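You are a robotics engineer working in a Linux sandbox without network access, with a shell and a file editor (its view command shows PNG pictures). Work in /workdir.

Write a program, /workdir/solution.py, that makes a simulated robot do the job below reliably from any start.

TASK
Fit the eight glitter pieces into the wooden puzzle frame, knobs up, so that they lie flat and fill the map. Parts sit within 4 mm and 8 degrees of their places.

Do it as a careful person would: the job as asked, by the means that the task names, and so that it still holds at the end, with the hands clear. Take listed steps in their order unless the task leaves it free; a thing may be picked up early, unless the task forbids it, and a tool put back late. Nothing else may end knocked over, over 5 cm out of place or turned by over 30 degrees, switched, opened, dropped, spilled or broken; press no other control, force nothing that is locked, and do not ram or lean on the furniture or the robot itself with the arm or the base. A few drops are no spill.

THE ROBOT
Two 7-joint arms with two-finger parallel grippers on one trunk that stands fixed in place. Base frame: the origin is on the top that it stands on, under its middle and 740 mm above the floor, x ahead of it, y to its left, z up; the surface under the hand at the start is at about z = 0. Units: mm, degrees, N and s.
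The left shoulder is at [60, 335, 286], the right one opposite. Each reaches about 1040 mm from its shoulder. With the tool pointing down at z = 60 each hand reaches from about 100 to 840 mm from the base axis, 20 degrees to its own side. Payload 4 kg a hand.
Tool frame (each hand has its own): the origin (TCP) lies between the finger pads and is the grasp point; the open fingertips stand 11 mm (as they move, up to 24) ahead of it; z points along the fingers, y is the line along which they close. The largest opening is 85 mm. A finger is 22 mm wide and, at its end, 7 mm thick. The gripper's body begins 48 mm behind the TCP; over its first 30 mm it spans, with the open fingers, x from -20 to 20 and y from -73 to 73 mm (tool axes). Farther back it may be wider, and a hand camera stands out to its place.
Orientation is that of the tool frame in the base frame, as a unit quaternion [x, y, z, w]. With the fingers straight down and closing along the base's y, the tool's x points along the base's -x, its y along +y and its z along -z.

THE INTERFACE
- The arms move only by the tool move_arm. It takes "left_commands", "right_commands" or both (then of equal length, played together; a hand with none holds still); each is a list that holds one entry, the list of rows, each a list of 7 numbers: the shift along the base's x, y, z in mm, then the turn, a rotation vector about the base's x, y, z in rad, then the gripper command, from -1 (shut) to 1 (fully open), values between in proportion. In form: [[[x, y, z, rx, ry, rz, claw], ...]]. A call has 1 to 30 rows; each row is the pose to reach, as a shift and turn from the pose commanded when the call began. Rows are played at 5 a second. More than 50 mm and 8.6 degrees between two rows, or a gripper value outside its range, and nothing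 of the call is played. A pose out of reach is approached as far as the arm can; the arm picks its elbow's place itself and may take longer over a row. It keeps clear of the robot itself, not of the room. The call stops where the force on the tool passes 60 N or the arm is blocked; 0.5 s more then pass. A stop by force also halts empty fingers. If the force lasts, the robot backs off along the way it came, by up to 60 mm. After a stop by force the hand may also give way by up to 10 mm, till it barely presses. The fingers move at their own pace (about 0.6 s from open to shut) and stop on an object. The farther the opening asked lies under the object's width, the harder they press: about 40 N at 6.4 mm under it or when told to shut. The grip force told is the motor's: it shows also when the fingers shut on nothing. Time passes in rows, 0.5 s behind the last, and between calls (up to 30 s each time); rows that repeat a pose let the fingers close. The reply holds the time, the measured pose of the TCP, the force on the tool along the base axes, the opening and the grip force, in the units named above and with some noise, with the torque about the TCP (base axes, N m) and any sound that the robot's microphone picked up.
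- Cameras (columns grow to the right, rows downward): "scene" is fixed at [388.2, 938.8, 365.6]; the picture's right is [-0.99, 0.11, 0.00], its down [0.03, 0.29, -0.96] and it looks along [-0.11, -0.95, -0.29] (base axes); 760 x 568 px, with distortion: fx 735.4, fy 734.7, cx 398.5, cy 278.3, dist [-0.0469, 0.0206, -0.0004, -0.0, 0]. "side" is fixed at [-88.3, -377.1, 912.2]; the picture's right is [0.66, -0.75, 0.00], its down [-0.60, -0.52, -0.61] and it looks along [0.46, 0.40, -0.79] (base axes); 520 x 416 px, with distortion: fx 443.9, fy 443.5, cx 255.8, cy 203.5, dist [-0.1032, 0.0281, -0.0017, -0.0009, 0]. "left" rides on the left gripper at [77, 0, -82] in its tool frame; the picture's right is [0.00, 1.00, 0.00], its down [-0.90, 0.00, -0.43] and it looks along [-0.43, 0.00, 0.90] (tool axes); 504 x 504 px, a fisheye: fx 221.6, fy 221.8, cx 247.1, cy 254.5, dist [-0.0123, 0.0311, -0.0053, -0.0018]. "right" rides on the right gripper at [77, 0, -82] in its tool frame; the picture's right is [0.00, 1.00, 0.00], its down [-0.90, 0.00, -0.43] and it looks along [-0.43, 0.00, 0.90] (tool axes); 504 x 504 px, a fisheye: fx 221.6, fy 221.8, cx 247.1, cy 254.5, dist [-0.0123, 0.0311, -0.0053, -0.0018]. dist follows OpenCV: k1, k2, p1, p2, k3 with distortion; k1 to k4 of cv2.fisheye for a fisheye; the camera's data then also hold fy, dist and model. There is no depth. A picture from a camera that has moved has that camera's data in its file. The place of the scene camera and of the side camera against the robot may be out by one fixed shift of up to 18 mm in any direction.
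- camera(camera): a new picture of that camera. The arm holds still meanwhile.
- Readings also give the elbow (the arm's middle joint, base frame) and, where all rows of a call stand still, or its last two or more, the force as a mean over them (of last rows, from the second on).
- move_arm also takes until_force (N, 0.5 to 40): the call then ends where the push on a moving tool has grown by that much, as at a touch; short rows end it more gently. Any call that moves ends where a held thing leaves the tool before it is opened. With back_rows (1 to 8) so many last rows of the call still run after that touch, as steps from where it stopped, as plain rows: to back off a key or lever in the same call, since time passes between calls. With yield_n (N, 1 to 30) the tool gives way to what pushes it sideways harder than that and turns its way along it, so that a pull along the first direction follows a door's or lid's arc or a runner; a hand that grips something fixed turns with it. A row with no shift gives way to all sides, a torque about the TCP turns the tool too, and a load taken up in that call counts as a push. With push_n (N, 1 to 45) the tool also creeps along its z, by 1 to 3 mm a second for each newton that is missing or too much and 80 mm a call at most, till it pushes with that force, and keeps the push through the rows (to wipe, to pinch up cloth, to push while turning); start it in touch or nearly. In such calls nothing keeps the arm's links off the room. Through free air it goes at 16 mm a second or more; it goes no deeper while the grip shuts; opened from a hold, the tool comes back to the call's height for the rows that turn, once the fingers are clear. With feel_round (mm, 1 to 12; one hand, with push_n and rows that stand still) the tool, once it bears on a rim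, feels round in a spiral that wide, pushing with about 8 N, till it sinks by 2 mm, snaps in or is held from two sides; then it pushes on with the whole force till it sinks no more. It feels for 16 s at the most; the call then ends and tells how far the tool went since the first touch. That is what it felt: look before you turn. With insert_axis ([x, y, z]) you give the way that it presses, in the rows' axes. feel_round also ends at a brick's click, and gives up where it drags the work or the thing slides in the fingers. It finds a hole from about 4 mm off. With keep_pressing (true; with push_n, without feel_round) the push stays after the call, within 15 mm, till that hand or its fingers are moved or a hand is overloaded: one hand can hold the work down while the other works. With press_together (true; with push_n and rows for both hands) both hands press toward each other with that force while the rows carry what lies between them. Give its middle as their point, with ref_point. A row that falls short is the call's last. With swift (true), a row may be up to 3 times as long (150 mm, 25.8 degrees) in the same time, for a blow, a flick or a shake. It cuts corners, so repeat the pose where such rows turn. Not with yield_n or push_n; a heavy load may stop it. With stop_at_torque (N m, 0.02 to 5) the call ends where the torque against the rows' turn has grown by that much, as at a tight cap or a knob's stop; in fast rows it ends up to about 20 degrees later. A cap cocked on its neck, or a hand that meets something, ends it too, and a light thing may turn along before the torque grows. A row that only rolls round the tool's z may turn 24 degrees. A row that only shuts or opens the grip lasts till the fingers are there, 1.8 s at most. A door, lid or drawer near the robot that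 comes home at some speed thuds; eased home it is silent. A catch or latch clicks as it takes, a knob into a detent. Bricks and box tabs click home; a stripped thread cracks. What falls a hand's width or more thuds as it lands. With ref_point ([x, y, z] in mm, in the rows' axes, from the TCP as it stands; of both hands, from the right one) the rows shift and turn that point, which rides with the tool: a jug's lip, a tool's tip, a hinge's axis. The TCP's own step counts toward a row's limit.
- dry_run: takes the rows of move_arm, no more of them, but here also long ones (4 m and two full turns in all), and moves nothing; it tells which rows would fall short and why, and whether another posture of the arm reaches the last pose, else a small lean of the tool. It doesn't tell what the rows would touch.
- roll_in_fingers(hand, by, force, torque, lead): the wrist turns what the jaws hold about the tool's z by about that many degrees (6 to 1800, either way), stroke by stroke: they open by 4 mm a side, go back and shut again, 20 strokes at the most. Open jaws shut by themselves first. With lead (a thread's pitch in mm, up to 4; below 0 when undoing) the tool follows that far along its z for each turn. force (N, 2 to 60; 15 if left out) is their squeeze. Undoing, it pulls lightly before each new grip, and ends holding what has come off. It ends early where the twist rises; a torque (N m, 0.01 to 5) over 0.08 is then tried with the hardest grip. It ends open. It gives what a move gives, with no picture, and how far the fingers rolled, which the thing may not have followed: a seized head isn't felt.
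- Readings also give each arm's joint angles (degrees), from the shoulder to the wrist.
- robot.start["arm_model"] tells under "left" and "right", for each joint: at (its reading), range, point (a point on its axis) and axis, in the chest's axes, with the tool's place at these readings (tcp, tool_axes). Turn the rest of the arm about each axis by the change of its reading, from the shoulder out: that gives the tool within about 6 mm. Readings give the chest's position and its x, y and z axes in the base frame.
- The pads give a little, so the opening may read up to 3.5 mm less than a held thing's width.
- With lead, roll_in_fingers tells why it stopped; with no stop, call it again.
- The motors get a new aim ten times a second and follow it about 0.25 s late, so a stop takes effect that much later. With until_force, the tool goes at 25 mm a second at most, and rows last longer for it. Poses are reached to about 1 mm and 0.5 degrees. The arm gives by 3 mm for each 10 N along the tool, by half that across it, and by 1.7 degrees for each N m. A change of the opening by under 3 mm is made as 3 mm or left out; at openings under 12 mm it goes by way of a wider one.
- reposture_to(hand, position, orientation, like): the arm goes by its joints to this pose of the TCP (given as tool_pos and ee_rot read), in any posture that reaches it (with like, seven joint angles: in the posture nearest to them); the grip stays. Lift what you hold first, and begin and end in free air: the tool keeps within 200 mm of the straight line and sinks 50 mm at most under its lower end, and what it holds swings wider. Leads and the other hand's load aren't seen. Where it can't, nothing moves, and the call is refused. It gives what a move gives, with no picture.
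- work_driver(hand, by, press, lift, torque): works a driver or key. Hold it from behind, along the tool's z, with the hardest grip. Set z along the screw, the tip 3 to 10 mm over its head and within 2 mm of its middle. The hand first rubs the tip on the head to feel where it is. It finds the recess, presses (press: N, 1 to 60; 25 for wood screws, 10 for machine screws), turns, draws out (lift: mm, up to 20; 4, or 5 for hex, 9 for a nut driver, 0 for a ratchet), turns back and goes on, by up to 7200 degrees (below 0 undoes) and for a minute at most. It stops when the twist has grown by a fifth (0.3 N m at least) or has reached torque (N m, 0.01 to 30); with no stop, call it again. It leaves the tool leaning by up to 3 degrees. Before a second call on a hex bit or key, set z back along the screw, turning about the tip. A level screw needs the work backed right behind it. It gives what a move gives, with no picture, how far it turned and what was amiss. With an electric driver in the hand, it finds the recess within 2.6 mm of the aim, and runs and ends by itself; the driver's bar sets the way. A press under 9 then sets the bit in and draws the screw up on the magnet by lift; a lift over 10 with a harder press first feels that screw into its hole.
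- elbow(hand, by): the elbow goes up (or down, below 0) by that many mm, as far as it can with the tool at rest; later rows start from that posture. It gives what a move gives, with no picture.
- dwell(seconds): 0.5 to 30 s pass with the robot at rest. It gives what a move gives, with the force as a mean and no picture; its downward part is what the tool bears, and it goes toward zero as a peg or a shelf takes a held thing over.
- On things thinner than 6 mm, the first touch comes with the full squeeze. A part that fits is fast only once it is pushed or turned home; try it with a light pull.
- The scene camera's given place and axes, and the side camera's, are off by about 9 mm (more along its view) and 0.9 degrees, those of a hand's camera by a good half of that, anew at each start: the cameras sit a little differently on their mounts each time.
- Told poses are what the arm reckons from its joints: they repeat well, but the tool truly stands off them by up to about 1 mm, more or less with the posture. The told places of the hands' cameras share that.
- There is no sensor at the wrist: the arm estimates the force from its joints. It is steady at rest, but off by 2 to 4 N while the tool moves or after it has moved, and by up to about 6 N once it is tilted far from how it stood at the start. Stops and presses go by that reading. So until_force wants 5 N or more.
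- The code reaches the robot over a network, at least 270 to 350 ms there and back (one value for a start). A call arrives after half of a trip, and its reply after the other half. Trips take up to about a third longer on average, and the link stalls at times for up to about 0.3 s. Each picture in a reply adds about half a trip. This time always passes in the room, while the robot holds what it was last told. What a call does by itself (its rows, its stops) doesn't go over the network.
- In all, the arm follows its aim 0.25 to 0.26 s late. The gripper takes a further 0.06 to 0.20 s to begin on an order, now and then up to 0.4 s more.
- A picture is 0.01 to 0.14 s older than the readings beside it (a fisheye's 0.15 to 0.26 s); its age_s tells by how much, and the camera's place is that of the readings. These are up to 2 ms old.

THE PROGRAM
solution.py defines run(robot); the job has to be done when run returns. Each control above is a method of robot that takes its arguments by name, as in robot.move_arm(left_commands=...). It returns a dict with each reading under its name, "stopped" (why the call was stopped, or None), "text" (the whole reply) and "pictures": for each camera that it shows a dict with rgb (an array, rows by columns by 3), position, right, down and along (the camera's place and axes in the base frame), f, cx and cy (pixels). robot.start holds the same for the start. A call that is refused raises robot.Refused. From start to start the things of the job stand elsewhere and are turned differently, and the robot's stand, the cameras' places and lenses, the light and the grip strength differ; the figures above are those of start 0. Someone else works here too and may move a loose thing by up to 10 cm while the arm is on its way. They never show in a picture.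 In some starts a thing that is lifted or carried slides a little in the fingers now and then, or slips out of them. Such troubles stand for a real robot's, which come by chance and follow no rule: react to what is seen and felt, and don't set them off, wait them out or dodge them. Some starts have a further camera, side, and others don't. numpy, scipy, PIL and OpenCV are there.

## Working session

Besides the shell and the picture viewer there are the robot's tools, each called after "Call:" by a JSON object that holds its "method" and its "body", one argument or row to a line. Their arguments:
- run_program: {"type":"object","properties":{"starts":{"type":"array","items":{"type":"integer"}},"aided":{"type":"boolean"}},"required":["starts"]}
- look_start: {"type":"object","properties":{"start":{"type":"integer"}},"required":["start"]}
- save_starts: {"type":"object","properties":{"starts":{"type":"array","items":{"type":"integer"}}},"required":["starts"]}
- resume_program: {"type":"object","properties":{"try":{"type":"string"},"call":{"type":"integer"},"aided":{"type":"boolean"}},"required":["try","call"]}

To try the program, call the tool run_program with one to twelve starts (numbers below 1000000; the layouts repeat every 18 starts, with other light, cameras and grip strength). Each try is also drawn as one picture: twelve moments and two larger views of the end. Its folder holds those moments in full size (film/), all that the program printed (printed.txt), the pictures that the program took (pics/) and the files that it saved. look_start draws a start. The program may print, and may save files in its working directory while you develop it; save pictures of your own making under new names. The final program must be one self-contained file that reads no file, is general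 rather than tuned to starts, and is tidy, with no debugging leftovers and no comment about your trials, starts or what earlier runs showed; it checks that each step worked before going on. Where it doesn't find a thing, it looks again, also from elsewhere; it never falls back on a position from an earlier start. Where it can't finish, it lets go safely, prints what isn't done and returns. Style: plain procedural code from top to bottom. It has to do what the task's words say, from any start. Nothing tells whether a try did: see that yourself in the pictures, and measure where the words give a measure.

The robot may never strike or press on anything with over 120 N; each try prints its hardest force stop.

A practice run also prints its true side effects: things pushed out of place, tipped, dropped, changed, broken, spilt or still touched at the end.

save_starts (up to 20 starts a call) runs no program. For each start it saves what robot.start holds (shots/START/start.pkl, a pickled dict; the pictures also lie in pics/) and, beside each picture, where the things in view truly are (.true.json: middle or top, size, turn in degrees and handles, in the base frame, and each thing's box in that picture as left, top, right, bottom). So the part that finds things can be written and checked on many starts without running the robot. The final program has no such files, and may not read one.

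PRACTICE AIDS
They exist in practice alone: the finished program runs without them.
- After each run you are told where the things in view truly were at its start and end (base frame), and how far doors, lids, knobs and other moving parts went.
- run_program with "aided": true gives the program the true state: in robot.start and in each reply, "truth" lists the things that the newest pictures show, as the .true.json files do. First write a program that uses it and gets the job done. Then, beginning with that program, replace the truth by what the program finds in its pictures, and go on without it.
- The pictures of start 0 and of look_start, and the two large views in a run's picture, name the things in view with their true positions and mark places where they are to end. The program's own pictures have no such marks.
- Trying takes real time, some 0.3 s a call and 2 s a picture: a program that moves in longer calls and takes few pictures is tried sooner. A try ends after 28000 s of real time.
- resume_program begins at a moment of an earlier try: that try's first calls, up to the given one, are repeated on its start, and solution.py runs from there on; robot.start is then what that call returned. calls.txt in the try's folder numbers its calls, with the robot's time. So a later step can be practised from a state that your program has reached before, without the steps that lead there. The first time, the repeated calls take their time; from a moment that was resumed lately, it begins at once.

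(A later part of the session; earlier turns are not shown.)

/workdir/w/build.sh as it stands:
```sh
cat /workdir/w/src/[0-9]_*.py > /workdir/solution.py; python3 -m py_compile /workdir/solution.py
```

```bash
cd /workdir/w; cat src/5_task.py; cut -c1-200 src/1_model.py | head -60
```

```text
# ---------------------------------------------------------------- keeping track of frame and pieces

def place_of(name):
    """Where a piece belongs, in the frame's axes."""
    return shift(*HOME[name], THICK - DEPTH)


def misfit(name):
    """How far the outline of a piece in the frame is from its place at most: sideways, and upward."""
    corners = at_height(OUTLINE[name], 0.0)
    off = apply(S.inside[name], corners) - apply(place_of(name), corners)
    return length(off[:, :2]).max(), off[:, 2].max()


def is_seated(name):
    if name not in S.inside:
        return False
    sideways, upward = misfit(name)
    return sideways < 2.5 and upward < 2.5


def all_poses(but=None):
    poses = {**S.loose, **{name: S.frame @ pose for name, pose in S.inside.items()}}
    return {name: pose for name, pose in poses.items() if name != but}


def note(name, pose):
    """Book a piece as lying in the frame or loose; with no pose, as not known."""
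    S.loose.pop(name, None)
    S.inside.pop(name, None)
    if pose is None:
        return
    if length(between(S.frame @ place_of(name), pose)[:3, 3]) < 12:
        S.inside[name] = between(S.frame, pose)
    else:
        S.loose[name] = pose
        S.right_limit = min(S.right_limit, pose[1, 3] - 90)
        S.front_limit = max(S.front_limit, pose[0, 3] + 90)


def find_pieces(views, names, **area):
    """Search the views for the named pieces and book those that show clearly."""
    finds = []
    for view in views:
        for spot in knobs_in(view, **area):
            distance = length(spot - view.told[:2, 3])
            on_frame = np.all(np.abs(apply(np.linalg.inv(S.frame), [*spot, FRAME_TOP])[:2]) < FRAME_HALF)
            name, pose, share, score = search_piece(view, spot, PIECES, FRAME_TOP + 5 if on_frame else LYING_TOP)
            if distance < 520 and share > 0.55 and share + score > 1.05:
                finds.append((share + score - distance / 3000, name, pose))
    taken = {name: pose for name, pose in all_poses().items() if name not in names}
    for _, name, pose in sorted(finds, key=lambda find: -find[0]):
        if name not in taken and all(length(pose[:2, 3] - other[:2, 3]) > 32 for other in taken.values()):
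            taken[name] = pose
            note(name, pose)


def level_spots(views):
    """Places well inside the work board: it is pink, where the table is yellow."""
    centre, half, cell = np.array([410.0, 0.0]), np.array([220.0, 420.0]), 5.0
    board = False
    for view in views:
        flat, in_view = from_above(view, centre, half, cell, 8.0)
        board = board | (in_view & (flat[..., 2] > 0.89 * flat[..., 1]))
    board = cv2.morphologyEx(board.astype(np.uint8), cv2.MORPH_CLOSE, np.ones((5, 5), np.uint8))
    inner = cv2.distanceTransform(np.pad(board, 1), cv2.DIST_L2, 3)[1:-1, 1:-1] * cell > 35
    return centre - half + 4 * cell * np.argwhere(inner[::4, ::4])[:, ::-1]


def overview(hand, y=230.0, z=300.0):
    travel(hand, shift(400, SIDE[hand] * y, z) @ turn(z=SIDE[hand] * (15 + max(0, y - 230) / 4)) @ DOWN)
    return look(hand)


def find_frame(hand):
    for y in (100.0, 230.0, -50.0):
        pose, share = search_frame(overview(hand, y, 260.0))
        if share > 0.6:
            S.frame = pose
            return
    raise Setback("the frame is not to be seen")


def search_table(names):
    """Look for pieces from more and more places until they are found."""
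    for name in names:
        note(name, None)
    hands = sorted(SIDE, key=lambda hand: tool_of(hand)[2, 3])
    for y, z in ((230.0, 300.0), (60.0, 220.0), (340.0, 200.0)):
        for hand in hands:
            missing = [name for name in names if name not in all_poses()]
            if missing:
                find_pieces([overview(hand, y, z)], missing)


def calibrate(hand):
    """Find how a hand's camera really sits, from views of the frame with the hand turned and leaned."""
    for _ in range(3):
        S.mount[hand] = np.eye(4)
        views = [look_from_above(hand, S.frame[:2, 3], z, wrist, lean) for z, wrist, lean in (
            (140, 135, (0, 0)), (150, 70, (0, 18)), (110, 0, (0, 0)), (150, -60, (0, -15)), (140, -130, (0, 0)))]
        pose, share = search_frame(views[-1])
        if share < 0.6:
            find_frame(hand)
            continue
        S.frame, _ = fit(views, None, pose, [10, 10, 10, 3, 3, 3], (16, 14, 12, 9, 6, 4, 3, 2, 2, 2), calibrate=True)
        if all(fit([view], None, S.frame, [0.2, 0.2, 0.2, 0.03, 0.03, 0.03], (2, 2))[1] > 0.75 for view in views):
            return
    raise Setback("the %s camera could not be calibrated" % hand)


def refit_frame(views, hiding):
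    """Follow the frame in new views; search for it if it has been moved."""
    pose, share = fit(views, None, S.frame, [2, 2, 1.5, 0.7, 0.7, 1], (5, 4, 3, 2, 2), hiding)
    if share < 0.6:
        pose, share = search_frame(views[-1])
        pose, share = fit(views, None, pose, [3, 3, 3, 1, 1, 2], (5, 4, 3, 2, 2),
                          {**hiding, **{name: pose @ inside for name, inside in S.inside.items()}})
    if share > 0.6:
        S.frame = pose
    return share > 0.6


def inspect(hand):
    """Measure the frame and the pieces in it from two places."""
    for attempt in range(2):
        views = [look_from_above(hand, apply(S.frame, [x, 0, 0])[:2], 105) for x in (-50, 50)]
        if refit_frame(views, all_poses()):
            break
        if attempt:
            raise Setback("the frame does not match its pictures")
        find_frame(hand)
    for name in list(S.inside):
        pose, share = fit(views, name, S.frame @ S.inside[name], [1, 1, 2, 3, 3, 1], (4, 3, 2, 2, 2))
        note(name, pose if share > 0.55 else None)
    S.inspected_by = hand


# ---------------------------------------------------------------- picking up

def grip_at(angle, lean):
    """The tool's pose on a knob, in the piece's axes."""
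    return shift(z=2.5 + 11 * abs(np.sin(np.radians(lean)))) @ turn(z=angle) @ turn(y=lean) @ DOWN @ shift(z=-TIP)


def room_among_things(tool, name):
    """The least free room between the hand and the frame or the other pieces."""
    balls = np.vstack([HAND_BALLS[:6], FINGER_BALLS])
    points = apply(tool, balls[:, :3])
    local = apply(np.linalg.inv(S.frame), points)
    room = [length(np.maximum(np.column_stack([np.abs(local[:, :2]) - FRAME_HALF, local[:, 2]]), 0))]
    for pose in all_poses(but=name).values():
        local = apply(np.linalg.inv(pose), points)
        room.append(np.hypot(np.maximum(length(local[:, :2]) - KNOB_RADIUS, 0), np.maximum(local[:, 2] - KNOB_HIGH, 0)))
    return (np.array(room) - balls[:, 3]).min()


def reach_cost(hand, tool):
    """How awkward it is to work at a tool pose and to come down to it from above."""
    (low, q), (high, above) = posture(hand, tool), posture(hand, shift(z=65) @ tool)
    if q is None or above is None or abs(q[6] - above[6]) > 90:
        return np.inf
    return max(low, high)


def plan_grasp(name):
    """Choose hand and grip for a piece. direct tells whether that grip can also put it in its place."""
    pose, goal = all_poses()[name], S.frame @ place_of(name)
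    options = []
    for hand, angle, lean in itertools.product(SIDE, range(0, 360, 10), (0, 8, 16, 24, 32, -8, -16, -24, -32)):
        grip = grip_at(angle, lean)
        cost = reach_cost(hand, pose @ grip)
        if cost == np.inf:
            continue
        cost += max(0, 3 - room_among_things(pose @ grip, name)) + abs(lean) / (6 if lean > 0 else 3)
        cost += 0.7 * (hand != S.inspected_by) + 3 * S.failed_grips.count((name, hand, angle // 60))
        seen = apply(np.linalg.inv(grip), at_height(RIM[name][0], 0.0))
        placing = reach_cost(hand, goal @ grip) + 8 * np.mean((seen[:, 0] < 0) & (np.abs(seen[:, 1]) < 24))
        direct = lean == 0 and placing < 8
        options.append((cost + (placing if direct else 9), hand, grip, direct, angle))
    if not options:
        raise Setback("the %s piece is out of reach" % name)
    return min(options, key=lambda option: option[0])[1:]


def fit_piece(views, name, pose):
    """Refine a piece's pose, trying a fresh search round its knob if the edges don't match."""
    pose, share = fit(views, name, pose, [3, 3, 4, 5, 5, 4], (6, 5, 4, 3, 3, 2, 2))
    if share < 0.75:
        guess = search_piece(views[-1], pose[:2, 3], [name], pose[2, 3])[1]
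        return max((pose, share), fit(views, name, guess, [3, 3, 4, 5, 5, 4], (4, 3, 3, 2, 2)), key=lambda r: r[1])
    return pose, share


def check_place(views, name):
    """Book the pose of the piece under the hand; look round for it if it isn't there."""
    expected = all_poses()[name]
    pose, share = fit_piece(views, name, expected)
    note(name, pose if share > 0.6 else None)
    if share <= 0.6:
        find_pieces(views[-1:], [name], centre=expected[:2, 3], half=(160.0, 160.0), count=10)
    if share <= 0.6 or length(pose[:3, 3] - expected[:3, 3]) > 20 or length(untwist(between(expected, pose))[3:]) > 14:
        raise Setback("the %s piece is not where it was" % name)
    return pose


def pick_up(name, hand, grip):
    tool = all_poses()[name] @ grip
    travel(hand, shift(z=65) @ tool, posture(hand, shift(z=65) @ tool)[1])
    set_opening(hand, 85)
    views = [look(hand)]
    pose = check_place(views, name)
    must_move(hand, pose @ shift(z=KNOB_HIGH + 8) @ grip, step=12)
    views.append(look(hand))
    pose = check_place(views, name)
    set_opening(hand, 30)
    settle(hand, pose @ shift(z=KNOB_HIGH + 4) @ grip, within=0.5, tries=2)
    must_move(hand, pose @ grip, step=4, until_force=8)
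    settle(hand, pose @ grip, within=0.4, tries=2)
    set_opening(hand, 0)
    if not 8 < S.reading[hand + "_width"] < 15:
        set_opening(hand, 30)
        raise Setback("the fingers did not shut on the knob of the %s piece" % name)
    S.held = SimpleNamespace(name=name, hand=hand, pose=between(tool_of(hand), pose))
    note(name, None)
    must_move(hand, shift(z=10) @ tool_of(hand), step=3)
    must_move(hand, shift(z=max(20, CARRY_TOP - pose[2, 3] - 10)) @ tool_of(hand), step=10)


def measure_held(view=None):
    """Measure how the piece sits in the fingers."""
    held = S.held
    if S.reading[held.hand + "_width"] < 8:
        raise Setback("the %s piece slipped out of the fingers" % held.name)
    view = view or look(held.hand)
    pose, share = fit([view], held.name, view.tool @ held.pose, [1, 1, 0.7, 2, 2, 2], (4, 3, 3, 2, 2))
    if share < 0.75:
        pose, share = max((pose, share), fit_piece([view], held.name, view.tool @ held.pose), key=lambda r: r[1])
    if share < 0.5:
        raise Setback("the %s piece can't be made out in the fingers" % held.name)
    held.pose = between(view.tool, pose)


def tool_for(pose):
    """The tool's pose that puts the held piece at a pose."""
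    return pose @ np.linalg.inv(S.held.pose)


def let_go():
    hand, name = S.held.hand, S.held.name
    pose = tool_of(hand) @ S.held.pose
    set_opening(hand, 26)
    S.held = None
    note(name, pose)
    must_move(hand, shift(z=20) @ tool_of(hand), step=5)
    set_opening(hand, 85)
    rise(hand)


def set_aside():
    """Put the held piece down on a free spot of the board, from where it can be taken to its place."""
    name, hand = S.held.name, S.held.hand
    goal = S.frame @ place_of(name)
    placers = [h for h in SIDE if any(reach_cost(h, goal @ grip_at(a, 0)) < 5 for a in range(0, 360, 30))] or list(SIDE)
    things = [apply(S.frame, at_height(FRAME_CORNERS, 0.0))[:, :2]]
    things += [apply(pose, at_height(OUTLINE[other], 0.0))[:, :2] for other, pose in S.loose.items()]
    options = []
    for xy in S.spots:
        next_reach = min(abs(length(xy - shoulder_of(h)[:2]) - 470) for h in placers)
        for angle in range(0, 360, 30) if next_reach < 190 else ():
            pose = shift(*xy, LYING_TOP) @ turn(z=angle)
            outline = spin(RIM[name][0][::5], angle) + xy
            room = min(outside_by(thing, outline).min() for thing in things)
            if room > 8:
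                cost = reach_cost(hand, tool_for(pose)) + max(0, 30 - room) / 5 + max(0, next_reach - 100) / 30
                options.append((cost + length(xy - tool_of(hand)[:2, 3]) / 400, pose))
    cost, pose = min(options, key=lambda option: option[0], default=(np.inf, None))
    if cost == np.inf:
        raise Setback("no free spot for the %s piece" % name)
    travel(hand, shift(z=CARRY_TOP - LYING_TOP) @ tool_for(pose))
    measure_held()
    must_move(hand, shift(z=14) @ tool_for(pose), step=10, until_force=8)
    move(hand, shift(z=-14) @ tool_for(pose), step=1.5, until_force=5)
    let_go()


# ---------------------------------------------------------------- fitting in

def roomiest_pose(name, reach):
    """The pose near a piece's place with the most room all round it, in the frame's axes, and that room."""
    others = [apply(pose, at_height(OUTLINE[other], 0.0))[:, :2] for other, pose in S.inside.items()
              if length(HOME[other] - HOME[name]) < 110]
    points = RIM[name][0]

    def gaps(v):
        outline = spin(points, v[2]) + HOME[name] + v[:2]
        return np.min([-outside_by(RECESS, outline)] + [outside_by(other, outline) for other in others], axis=0)

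    def cost(v):
        return np.log(np.exp(-8 * np.minimum(gaps(v), 1.6)).sum()) / 8 + 0.01 * (v @ v) + max(0, length(v[:2]) - reach)

    simplex = np.vstack([np.zeros(3), 0.5 * np.eye(3)])
    v = minimize(cost, np.zeros(3), method="Nelder-Mead", options={"initial_simplex": simplex, "xatol": 0.02, "fatol": 0.005}).x
    return shift(*v[:2]) @ place_of(name) @ turn(z=v[2]), gaps(v).min()


def look_while_holding():
    held = S.held
    view = look(held.hand)
    measure_held(view)
    if not refit_frame([view], {**all_poses(), held.name: view.tool @ held.pose}):
        raise Setback("the frame is not where it was")


def height_over_floor():
    held = S.held
    return between(S.frame @ place_of(held.name), tool_of(held.hand) @ held.pose)[2, 3]


def put_in():
    name, hand = S.held.name, S.held.hand
    aim, room = roomiest_pose(name, 2.0)
    travel(hand, shift(z=CARRY_TOP - FRAME_TOP) @ tool_for(S.frame @ aim))
    look_while_holding()
    hover = shift(z=THICK + 2 if S.inside else DEPTH + 2)
    must_move(hand, tool_for(S.frame @ shift(z=20) @ aim), step=8)
    must_move(hand, tool_for(S.frame @ hover @ aim), step=3)
    for attempt in range(6):
        look_while_holding()
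        settle(hand, tool_for(S.frame @ hover @ aim))
        move(hand, tool_for(S.frame @ shift(z=-3) @ aim), step=1.0, until_force=5)
        trace("touch", name, attempt, "room", round(room, 2), "height", round(height_over_floor(), 2),
              untwist(between(S.frame @ aim, tool_of(hand) @ S.held.pose)), S.reading[hand + "_contact_force"])
        look(hand)
        if height_over_floor() < 2:
            break
        must_move(hand, tool_for(S.frame @ hover @ aim), step=3)
    else:
        raise Setback("the %s piece does not go in" % name)
    home = tool_for(S.frame @ shift(z=height_over_floor() + 0.8) @ place_of(name))
    must_move(hand, home, step=0.7)
    settle(hand, home, within=0.25, tries=2)
    let_go()


def handle(name):
    hand, grip, direct, angle = plan_grasp(name)
    trace("handle", name, hand, "direct", direct, angle, "lean", round(tilt(grip)), all_poses()[name][:3, 3], round(tilt(all_poses()[name])))
    pick_up(name, hand, grip)
    measure_held()
    if direct:
        put_in()
        inspect(hand)
        trace("inside", {n: np.round(misfit(n), 1).tolist() for n in S.inside})
    else:
        set_aside()


def run(robot):
    S.robot, S.reading = robot, robot.start
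    S.claw = {hand: 1.0 for hand in SIDE}
    S.mount = {hand: np.eye(4) for hand in SIDE}
    S.right_limit, S.front_limit = -455.0, 680.0
    S.loose, S.inside, S.held, S.inspected_by, S.failed_grips = {}, {}, None, None, []

    views = [make_view(hand, robot.start["pictures"][hand], tool_of(hand), 85.0) for hand in SIDE]
    S.frame, share = max((search_frame(view) for view in views), key=lambda result: result[1])
    if share < 0.6:
        find_frame("left")
    views = []
    for hand in SIDE:
        views.append(overview(hand))
        calibrate(hand)
        trace("mount", hand, untwist(S.mount[hand]), untwist(S.frame))
    S.spots = level_spots(views)
    find_pieces(views, PIECES)

    for _ in range(24):
        todo = [name for name in PIECES if not is_seated(name)]
        if not todo:
            break
        try:
            missing = [name for name in todo if name not in all_poses()]
            if missing:
                search_table(missing)
            handle(todo[0])
        except Setback as setback:
            trace("SETBACK", setback)
            if S.held:
                if S.reading[S.held.hand + "_width"] > 8:
                    rise(S.held.hand, 105)
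                    set_aside()
                else:
                    hand, S.held = S.held.hand, None
                    set_opening(hand, 85)
    for hand in SIDE:
        park(hand)
# The puzzle, in the axes of the map (x east, y north). Outlines run anticlockwise.
RECESS = np.array([
    (-123.14, 8.6), (-109.62, -24.95), (-94.18, -40.51), (-81.47, -44.33), (-69.86, -51.16), (-58.2, -53.12),
    (-41.7, -52.54), (-33.67, -61.19), (-27.21, -65.58), (-11.28, -67.61), (-2.85, -81.47), (6.36, -82.7),
    (9.8, -74.48), (16.62, -67.38), (25.56, -61.3), (38.44, -61.77), (44.7, -59.66), (48.11, -54.46),
    (65.71, -51.17), (75.44, -54.51), (87.05, -73.2), (92.05, -75.19), (96.24, -71.82), (95.75, -63.34),
    (85.59, -39.08), (90.41, -28.18), (105.89, -7.63), (105.36, 0.89), (102.17, 7.4), (107.0, 15.76),
    (106.86, 30.09), (117.6, 39.86), (116.34, 49.65), (123.31, 68.18), (120.27, 73.51), (118.47, 81.71),
    (114.39, 83.65), (109.22, 78.79), (107.22, 63.58), (101.98, 58.15), (91.05, 53.13), (87.49, 44.49),
    (79.89, 41.11), (76.45, 33.45), (69.66, 28.17), (66.69, 27.41), (63.31, 29.15), (62.22, 37.72),
    (55.04, 48.57), (44.53, 53.84), (34.82, 55.53), (24.87, 51.34), (21.21, 58.88), (15.45, 61.28),
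    (-0.64, 62.64), (-22.05, 60.4), (-55.03, 60.43), (-84.84, 61.52), (-99.1, 65.61), (-107.12, 65.03),
    (-118.49, 57.02)])
# Each piece: the place of its knob in the finished map, and its outline about that knob.
PIECES = {
    "north-east": ((86.42, 17.84), [
        (-47.96, 20.62), (-38.87, 16.68), (-39.0, 3.66), (-47.66, -0.37), (-45.93, -17.19), (-30.13, -18.11),
        (-25.82, -27.48), (-13.89, -27.21), (-9.85, -18.18), (17.99, -17.25), (14.79, -10.36), (19.81, -1.15),
        (19.36, 12.79), (30.23, 22.57), (28.86, 32.06), (35.98, 50.41), (33.0, 55.22), (31.44, 62.9),
        (28.41, 64.89), (24.1, 62.05), (21.86, 45.26), (15.47, 38.85), (5.07, 34.43), (2.11, 25.78),
        (-5.91, 22.55), (-8.82, 15.19), (-14.17, 10.73), (-18.81, 8.49), (-23.81, 10.3), (-25.07, 19.26),
        (-31.52, 29.63), (-38.98, 33.87), (-47.38, 36.28)]),
    "south-east": ((61.95, -30.40), [
        (-19.5, 12.42), (-28.72, 8.35), (-28.65, -2.06), (-19.66, -6.0), (-19.04, -30.1), (-14.33, -23.27),
        (3.39, -19.86), (14.14, -23.32), (25.75, -42.29), (30.05, -43.92), (33.57, -40.88), (32.92, -32.63),
        (22.63, -8.4), (29.25, 4.7), (43.19, 23.31), (42.42, 30.17), (15.31, 28.98), (11.05, 19.89),
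        (-2.57, 20.21), (-6.17, 29.02), (-21.36, 29.96)]),
    "lakes": ((8.18, 34.94), [
        (-21.67, 8.43), (-31.03, 4.22), (-31.33, -7.59), (-21.44, -11.76), (-23.0, -30.58), (-6.53, -32.77),
        (-2.71, -23.42), (11.32, -23.57), (15.14, -33.72), (31.32, -34.6), (29.5, -16.56), (38.55, -12.43),
        (38.51, -1.34), (29.6, 2.8), (29.76, 19.4), (26.99, 20.02), (16.42, 15.57), (12.84, 22.92),
        (8.38, 25.53), (-7.28, 27.14), (-21.93, 25.78)]),
    "gulf": ((12.08, -42.78), [
        (-28.01, 28.68), (-17.96, 25.19), (-17.96, 12.64), (-28.9, 8.58), (-31.33, -5.23), (-37.72, -21.97),
        (-22.92, -24.6), (-14.78, -37.94), (-6.41, -38.96), (-2.75, -30.86), (4.62, -23.65), (12.63, -18.08),
        (26.32, -18.22), (29.92, -17.02), (29.38, 5.57), (20.28, 9.81), (20.38, 21.3), (29.29, 25.05),
        (27.39, 42.28), (10.39, 43.4), (6.54, 53.27), (-5.95, 53.25), (-10.05, 44.25), (-26.85, 46.4)]),
    "northern plains": ((-43.08, 22.43), [
        (-28.58, 24.14), (-18.4, 18.45), (-18.34, 5.0), (-28.54, 1.46), (-26.05, -16.32), (-9.48, -17.12),
        (-6.23, -26.44), (6.97, -26.33), (10.79, -17.3), (27.73, -18.18), (28.87, 0.26), (18.82, 4.13),
        (18.94, 17.58), (29.05, 21.57), (28.3, 37.66), (9.63, 37.05), (-10.46, 37.24), (-29.03, 38.05)]),
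    "southern plains": ((-43.75, -28.25), [
        (-23.75, 17.93), (-33.53, 12.67), (-33.62, 1.82), (-23.77, -2.56), (-22.99, -22.46), (-14.43, -23.99),
        (2.13, -23.6), (11.63, -33.22), (16.99, -36.46), (23.33, -20.37), (26.21, -5.41), (36.83, -1.2),
        (36.84, 9.61), (27.03, 13.86), (27.8, 31.43), (12.07, 32.53), (8.06, 23.66), (-5.42, 23.64),
        (-9.73, 32.5), (-25.38, 33.4)]),
    "north-west": ((-95.79, 40.05), [
        (-24.43, -8.7), (-26.48, -30.82), (-10.62, -31.8), (-6.54, -22.87), (6.23, -22.85), (10.78, -33.0),
        (25.48, -33.58), (23.54, -16.03), (33.46, -11.75), (33.37, 1.26), (23.46, 5.41), (22.57, 20.14),
        (10.17, 20.53), (-2.52, 24.28), (-10.63, 24.22), (-21.94, 16.35)]),
    "south-west": ((-95.23, -9.06), [
        (-23.22, 7.12), (-12.89, -16.18), (1.63, -30.69), (14.53, -34.46), (27.46, -42.19), (26.82, -22.42),
        (16.93, -18.34), (17.02, -5.58), (26.69, -0.48), (25.12, 14.34), (8.96, 15.48), (5.19, 25.29),
        (-6.16, 25.14), (-10.12, 16.3), (-25.77, 17.3)]),
}
```

```bash
cd /workdir; sh w/build.sh; ls runs | tail
```

```text
002_start7
003_start0
004_start0
004_start9
005_start9
006_start0
006_start11
006_start14
```

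Call:
{"method": "run_program", "body": {
  "starts": [11]
}}

```text
start 11: the program ran to its end; ended at 1513 s after 1042 calls; force stops 0; side effects: none; picture: runs/007_start11/film.png
truly, at the start (base frame, mm): puzzle frame middle [345.0, 28.0, 19.0], turned -89.0 degrees; puzzle piece middle [317.0, -308.0, 21.0], turned -17.0 degrees; puzzle piece middle [492.0, 245.0, 21.0], turned 143.0 degrees; puzzle piece middle [305.0, 332.0, 21.0], turned 23.0 degrees; puzzle piece middle [525.0, -188.0, 21.0], turned -11.0 degrees; puzzle piece middle [245.0, -189.0, 21.0], turned -159.0 degrees; puzzle piece middle [460.0, 423.0, 21.0], turned -40.0 degrees; puzzle piece middle [184.0, 269.0, 18.0], turned 162.0 degrees; puzzle piece middle [424.0, -367.0, 21.0], turned 51.0 degrees; work board middle [388.0, 29.0, 4.0], turned -89.0 degrees
truly, at the end (base frame, mm): puzzle frame middle [345.0, 27.0, 19.0], turned -89.0 degrees; puzzle piece middle [379.0, 120.0, 35.0], turned -90.0 degrees; puzzle piece middle [326.0, 122.0, 35.0], turned -89.0 degrees; puzzle piece middle [372.0, 71.0, 35.0], turned -89.0 degrees; puzzle piece middle [314.0, 69.0, 35.0], turned -89.0 degrees; puzzle piece middle [376.0, 17.0, 35.0], turned -89.0 degrees; puzzle piece middle [309.0, 19.0, 35.0], turned -89.0 degrees; puzzle piece middle [383.0, -52.0, 35.0], turned -89.0 degrees; puzzle piece middle [309.0, -43.0, 35.0], turned -89.0 degrees
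```

View /workdir/runs/007_start11/film.png

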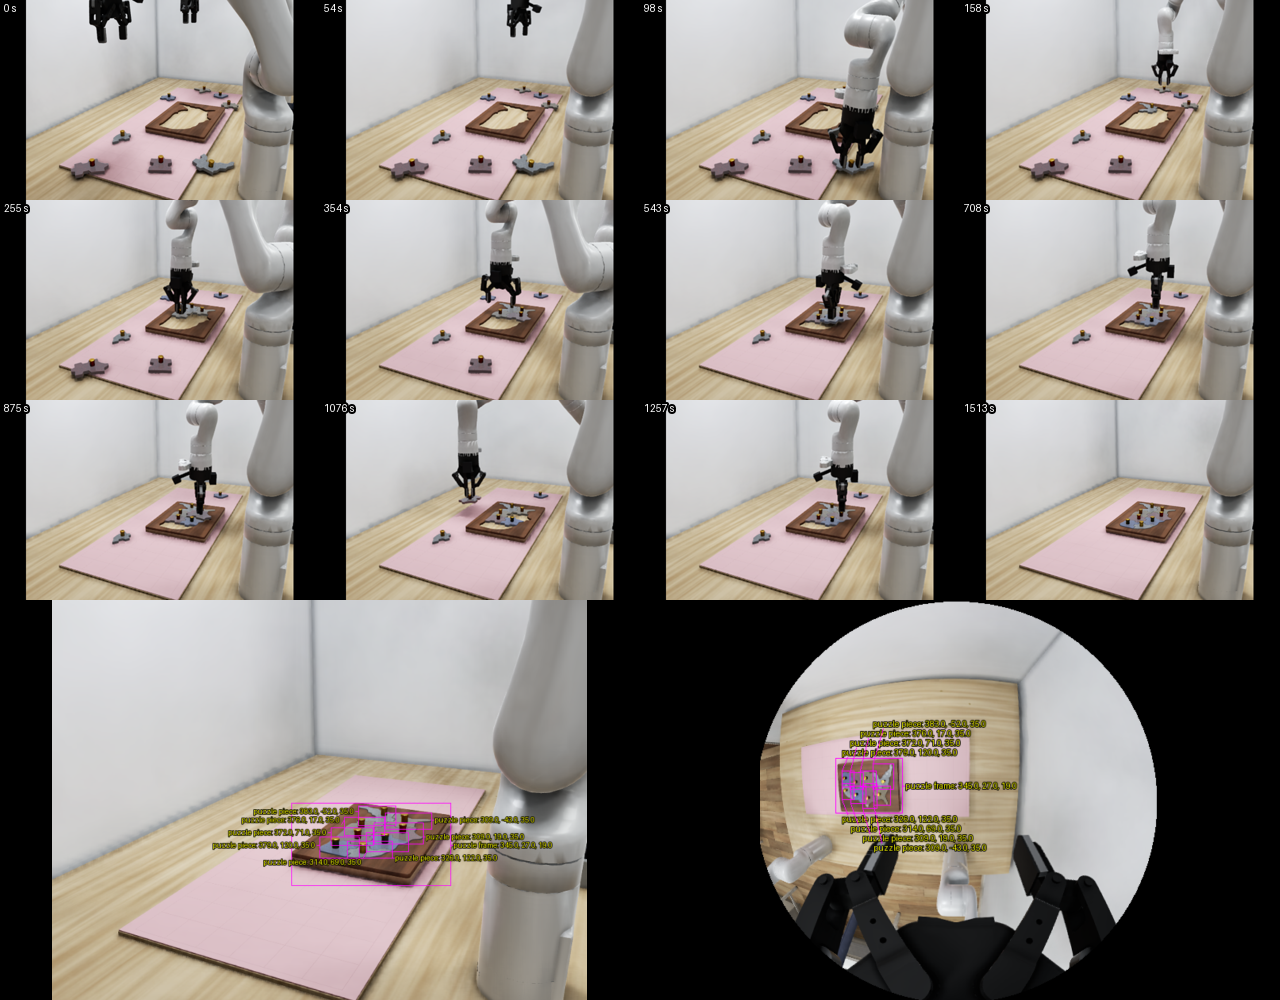

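```bash
cd /workdir/runs/007_start11; ls; grep -v "^ *[0-9]* *\(move\|swing\|fit\)" log.txt
```

```text
calls.txt
film
film.png
log.txt
pics
printed.txt
solution.py
views.pkl
  37 mount left [-1.25 -0.11 -2.12  0.1   0.3  -0.21] [344.68  28.16  28.81   0.12   0.01 -89.12]
  78 mount right [-0.29 -0.91 -0.58 -0.12  0.17 -0.47] [347.63  27.53  26.63   0.32  -0.11 -89.62]
  78 handle north-east right direct True 320 lean 0 [184.26 288.38  13.58] 6
 126 touch north-east 0 room 0.68 height -0.13 [-0.22  0.46 -0.13 -0.11  0.1  -0.09] [-0.1, -1.5, 0.6]
 140 inside {'north-east': [1.3, -1.5]}
 140 handle south-east right direct True 250 lean 0 [ 413.71 -367.71   17.86] 4
 193 touch south-east 0 room 0.22 height 0.61 [-0.12  0.39  0.61 -0.01 -0.15  0.12] [2.5, -0.7, -0.2]
 208 inside {'north-east': [0.7, -0.3], 'south-east': [1.0, 0.4]}
 208 handle lakes left direct True 180 lean 0 [ 253.6  -191.58   21.7 ] 5
 255 touch lakes 0 room 0.74 height -0.28 [ 0.52  0.32 -0.28  0.12 -0.07 -0.01] [0.6, -0.3, 1.2]
 270 inside {'north-east': [0.6, -0.2], 'south-east': [0.9, 0.2], 'lakes': [0.8, 1.8]}
 270 handle gulf left direct True 290 lean 0 [457.9  414.92  14.96] 2
 312 touch gulf 0 room 0.24 height 9.04 [-0.37  0.38  9.04 -0.09  0.28  0.26] [-1.0, -1.0, 0.4]
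 324 touch gulf 1 room 0.24 height 0.75 [ 0.9  -0.02  0.75  0.26 -0.35  0.03] [-0.7, -0.3, 1.0]
 338 inside {'north-east': [0.6, 0.7], 'south-east': [0.4, 0.8], 'lakes': [0.7, 3.0], 'gulf': [1.5, 1.2]}
 338 handle lakes left direct True 180 lean 0 [380.14  20.91  32.09] 2
 382 touch lakes 0 room 0.04 height 0.6 [ 0.13 -0.22  0.6  -0.12  0.19  0.28] [0.1, -0.5, 1.0]
 397 inside {'north-east': [0.5, 0.0], 'south-east': [0.6, 0.0], 'gulf': [1.2, 1.3], 'lakes': [0.7, 2.4]}
 397 handle northern plains right direct True 270 lean 0 [306.23 326.71  14.56] 1
 442 touch northern plains 0 room 1.17 height -0.28 [-0.07 -0.06 -0.28 -0.14  0.13  0.11] [1.1, -3.4, 2.1]
 457 inside {'north-east': [1.1, -0.4], 'south-east': [0.9, 0.2], 'gulf': [1.6, 1.2], 'lakes': [1.2, 1.4], 'northern plains': [2.4, -0.7]}
 457 handle southern plains right direct True 90 lean 0 [ 521.5  -188.67   19.01] 1
 468 SETBACK the southern plains piece is not where it was
 468 handle southern plains right direct True 90 lean 0 [ 506.72 -101.39   14.65] 1
 518 touch southern plains 0 room 0.33 height 9.31 [-0.25  0.12  9.31 -0.04 -0.13 -0.28] [-0.9, -2.2, 0.3]
 528 touch southern plains 1 room 0.33 height 9.14 [ 0.05  0.12  9.14  0.25 -0.22 -0.09] [-1.7, -0.8, -1.5]
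 535 touch southern plains 2 room 0.33 height 9.46 [-0.73 -0.16  9.46 -0.13  0.02 -0.05] [-0.9, -0.8, -0.8]
 546 touch southern plains 3 room 0.33 height 1.22 [-0.4   0.1   1.22 -0.04 -0.09  0.17] [-3.4, 0.4, -0.2]
 561 inside {'north-east': [1.7, -0.5], 'south-east': [1.1, 2.8], 'gulf': [1.4, 2.5], 'lakes': [1.2, 2.4], 'northern plains': [1.8, 0.9], 'southern plains': [0.8, 0.4]}
 561 handle south-east right direct True 70 lean 0 [318.58 -33.71  29.97] 2
 595 touch south-east 0 room 0.3 height 0.35 [-0.47 -0.69  0.35 -0.07  0.25  0.38] [-1.1, -0.3, 0.6]
 610 inside {'north-east': [1.0, 0.8], 'gulf': [1.9, 2.7], 'lakes': [0.9, 0.5], 'northern plains': [1.3, 1.1], 'southern plains': [0.8, -0.1], 'south-east': [1.7, 0.5]}
 610 handle gulf right direct True 290 lean 0 [306.43  16.27  29.64] 2
 652 touch gulf 0 room -0.12 height 7.37 [-0.17 -0.07  7.37  0.15  0.08  0.06] [0.6, 0.2, 0.8]
 664 touch gulf 1 room -0.12 height 6.88 [-0.27 -0.04  6.88 -0.15 -0.29  0.01] [2.1, 0.3, -0.1]
 674 touch gulf 2 room -0.12 height 7.43 [-0.32 -0.26  7.43 -0.26 -0.06 -0.05] [0.5, -1.0, 0.1]
 684 touch gulf 3 room -0.12 height 7.11 [-0.11 -0.18  7.11 -0.22 -0.3  -0.11] [1.0, -1.5, 0.8]
 696 touch gulf 4 room -0.12 height 0.8 [-0.46 -0.39  0.8  -0.16  0.08 -0.  ] [0.0, -0.6, -0.8]
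 711 inside {'north-east': [0.8, -0.5], 'lakes': [1.0, 1.2], 'northern plains': [0.9, 0.5], 'southern plains': [0.8, 0.5], 'south-east': [1.2, 0.1], 'gulf': [2.8, 2.8]}
 711 handle gulf right direct True 290 lean 0 [307.23  15.25  30.09] 2
 748 touch gulf 0 room 0.66 height 1.29 [-0.53  0.04  1.29  0.    0.24 -0.1 ] [0.2, -1.6, -1.4]
 763 inside {'north-east': [0.7, 0.1], 'lakes': [0.8, 2.1], 'northern plains': [0.8, 1.1], 'southern plains': [1.2, 0.7], 'south-east': [0.7, 0.5], 'gulf': [2.3, 3.3]}
 763 handle gulf right direct True 290 lean 0 [306.42  15.78  30.51] 2
 803 touch gulf 0 room 0.69 height 1.7 [-0.83  0.42  1.7   0.36  0.29  0.09] [-0.3, -0.5, 0.2]
 818 inside {'north-east': [0.8, 0.2], 'lakes': [0.8, 2.0], 'northern plains': [1.1, 1.4], 'southern plains': [1.2, 1.3], 'south-east': [0.6, 0.6], 'gulf': [2.0, 3.9]}
 818 handle gulf right direct True 290 lean 0 [306.56  15.22  31.5 ] 1
 853 touch gulf 0 room 0.8 height 7.28 [-0.17  0.14  7.28 -0.14 -0.07  0.32] [0.0, -3.5, 0.3]
 864 touch gulf 1 room 0.8 height 6.2 [ 0.24 -0.59  6.2   0.12  0.03 -0.3 ] [-1.9, -3.3, -1.0]
 875 touch gulf 2 room 0.8 height 6.9 [ 0.1  -0.14  6.9   0.01 -0.08  0.06] [-1.0, -4.1, 0.5]
 886 touch gulf 3 room 0.8 height 6.47 [ 0.17 -0.24  6.47 -0.01 -0.13 -0.34] [0.8, -3.2, -0.7]
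 898 touch gulf 4 room 0.8 height 0.7 [-0.54 -0.3   0.7  -0.2   0.14  0.15] [0.1, -2.0, -1.1]
 913 inside {'north-east': [1.5, -1.2], 'lakes': [0.5, 1.3], 'northern plains': [1.1, -0.1], 'southern plains': [0.7, -0.1], 'south-east': [2.3, -1.0], 'gulf': [1.4, 3.7]}
 913 handle gulf right direct True 290 lean 0 [304.57  14.25  29.71] 3
 949 touch gulf 0 room 0.57 height 7.01 [-0.12 -0.43  7.01  0.1   0.12 -0.07] [1.3, -1.3, 1.0]
 962 touch gulf 1 room 0.57 height -0.13 [-0.53 -0.19 -0.13 -0.1   0.35  0.19] [0.8, 0.1, 0.1]
 975 inside {'north-east': [0.8, 0.4], 'lakes': [0.7, 2.3], 'northern plains': [0.7, 1.5], 'southern plains': [1.4, 0.8], 'south-east': [0.8, 0.9], 'gulf': [2.6, 3.6]}
 975 handle gulf right direct True 290 lean 0 [306.81  15.38  30.91] 1
1012 touch gulf 0 room 0.69 height 9.11 [-0.87 -0.21  9.11  0.3   0.5  -0.16] [1.5, -0.9, 0.3]
1022 touch gulf 1 room 0.69 height 11.62 [-0.36  0.46 11.62 -0.03 -0.06  0.18] [0.2, -1.8, 0.7]
1032 touch gulf 2 room 0.69 height 11.45 [ 0.24  0.04 11.45  0.02  0.02 -0.03] [2.2, -2.3, 0.0]
1042 touch gulf 3 room 0.69 height 11.39 [-0.26 -0.02 11.39 -0.02  0.17 -0.14] [2.6, -1.5, -1.0]
1052 touch gulf 4 room 0.69 height 10.76 [ 0.12 -0.26 10.76  0.03 -0.04 -0.29] [0.5, -1.0, -1.5]
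1062 touch gulf 5 room 0.69 height 10.67 [-0.19  0.13 10.67 -0.09 -0.21 -0.12] [1.2, -1.8, -1.7]
1064 SETBACK the gulf piece does not go in
1089 handle gulf right direct True 290 lean 0 [509.53  20.63  16.47] 0
1128 touch gulf 0 room 0.69 height 10.07 [-0.16 -0.47 10.07  0.19  0.08  0.34] [0.8, -4.1, -1.7]
1138 touch gulf 1 room 0.69 height 10.2 [-0.64  0.24 10.2   0.04  0.09 -0.03] [-0.1, -1.8, -1.8]
1148 touch gulf 2 room 0.69 height 10.58 [-0.24  0.52 10.58 -0.27  0.05 -0.14] [0.6, -2.1, 0.1]
1158 touch gulf 3 room 0.69 height 10.41 [-0.49  0.56 10.41 -0.42  0.39 -0.04] [0.4, -1.3, -0.9]
1168 touch gulf 4 room 0.69 height 10.51 [-0.49  0.38 10.51 -0.11  0.23  0.02] [1.5, -0.8, -1.8]
1178 touch gulf 5 room 0.69 height 10.79 [-0.45  0.36 10.79 -0.29  0.   -0.1 ] [0.6, -1.1, -0.5]
1180 SETBACK the gulf piece does not go in
1206 handle gulf right direct True 290 lean 0 [510.53  20.04  16.03] 0
1248 touch gulf 0 room 0.69 height 0.88 [-0.11  0.01  0.88  0.02  0.13 -0.07] [-0.9, -4.3, -1.0]
1263 inside {'north-east': [0.9, -0.4], 'lakes': [0.5, 2.3], 'northern plains': [1.1, 0.8], 'southern plains': [0.7, 0.3], 'south-east': [1.1, 0.2], 'gulf': [2.0, 3.5]}
1263 handle gulf right direct True 290 lean 0 [305.77  14.67  30.41] 2
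1295 touch gulf 0 room 0.72 height 2.71 [-0.61  0.7   2.71  0.13  0.08 -0.07] [-0.5, 0.2, -2.6]
1307 touch gulf 1 room 0.72 height 2.86 [ 0.02 -0.18  2.86 -0.18 -0.15  0.1 ] [0.2, -1.5, -1.4]
1320 touch gulf 2 room 0.72 height -0.48 [-0.31 -0.3  -0.48 -0.3  -0.19  0.27] [0.4, -0.7, -0.5]
1335 inside {'north-east': [1.0, -0.6], 'lakes': [0.6, 1.8], 'northern plains': [1.1, 0.8], 'southern plains': [1.1, 0.2], 'south-east': [1.3, -0.1], 'gulf': [1.5, 0.3]}
1335 handle north-west left direct True 130 lean 0 [ 316.05 -303.68   10.51] 0
1382 touch north-west 0 room 0.52 height 8.6 [ 0.3  -0.27  8.6   0.06 -0.18  0.16] [-2.3, -0.2, 2.6]
1392 touch north-west 1 room 0.52 height 9.23 [ 0.1  -0.06  9.23 -0.03 -0.1  -0.26] [-1.3, 0.1, 3.5]
1403 touch north-west 2 room 0.52 height 8.94 [-0.09  0.5   8.94 -0.11  0.23 -0.  ] [-0.9, -0.4, 2.8]
1413 touch north-west 3 room 0.52 height 8.85 [ 0.56  0.07  8.85 -0.03  0.01 -0.2 ] [-1.3, -0.4, 2.9]
1423 touch north-west 4 room 0.52 height 9.23 [ 0.75  0.55  9.23  0.08 -0.02 -0.12] [-2.5, -0.3, 4.2]
1435 touch north-west 5 room 0.52 height 0.59 [-0.64  0.19  0.59  0.42 -0.08 -0.17] [-1.5, -1.0, 3.0]
1449 inside {'north-east': [0.9, -0.3], 'lakes': [0.5, 1.6], 'northern plains': [1.3, 0.6], 'southern plains': [0.7, -0.3], 'south-east': [0.7, -0.4], 'gulf': [0.5, 0.0], 'north-west': [1.3, 0.3]}
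1449 handle south-west left direct True 240 lean 0 [485.97 237.6   17.25] 3
1492 touch south-west 0 room 0.57 height 0.72 [-0.09  0.11  0.72  0.02  0.17 -0.04] [-1.9, -0.5, 2.4]
1507 inside {'north-east': [0.9, -1.3], 'lakes': [1.4, 1.2], 'northern plains': [0.8, -0.0], 'southern plains': [1.0, -0.6], 'south-east': [0.7, -0.3], 'gulf': [1.1, -0.2], 'north-west': [2.1, -1.2], 'south-west': [1.8, -0.5]}
1512 END real 2411 cpu 114
```

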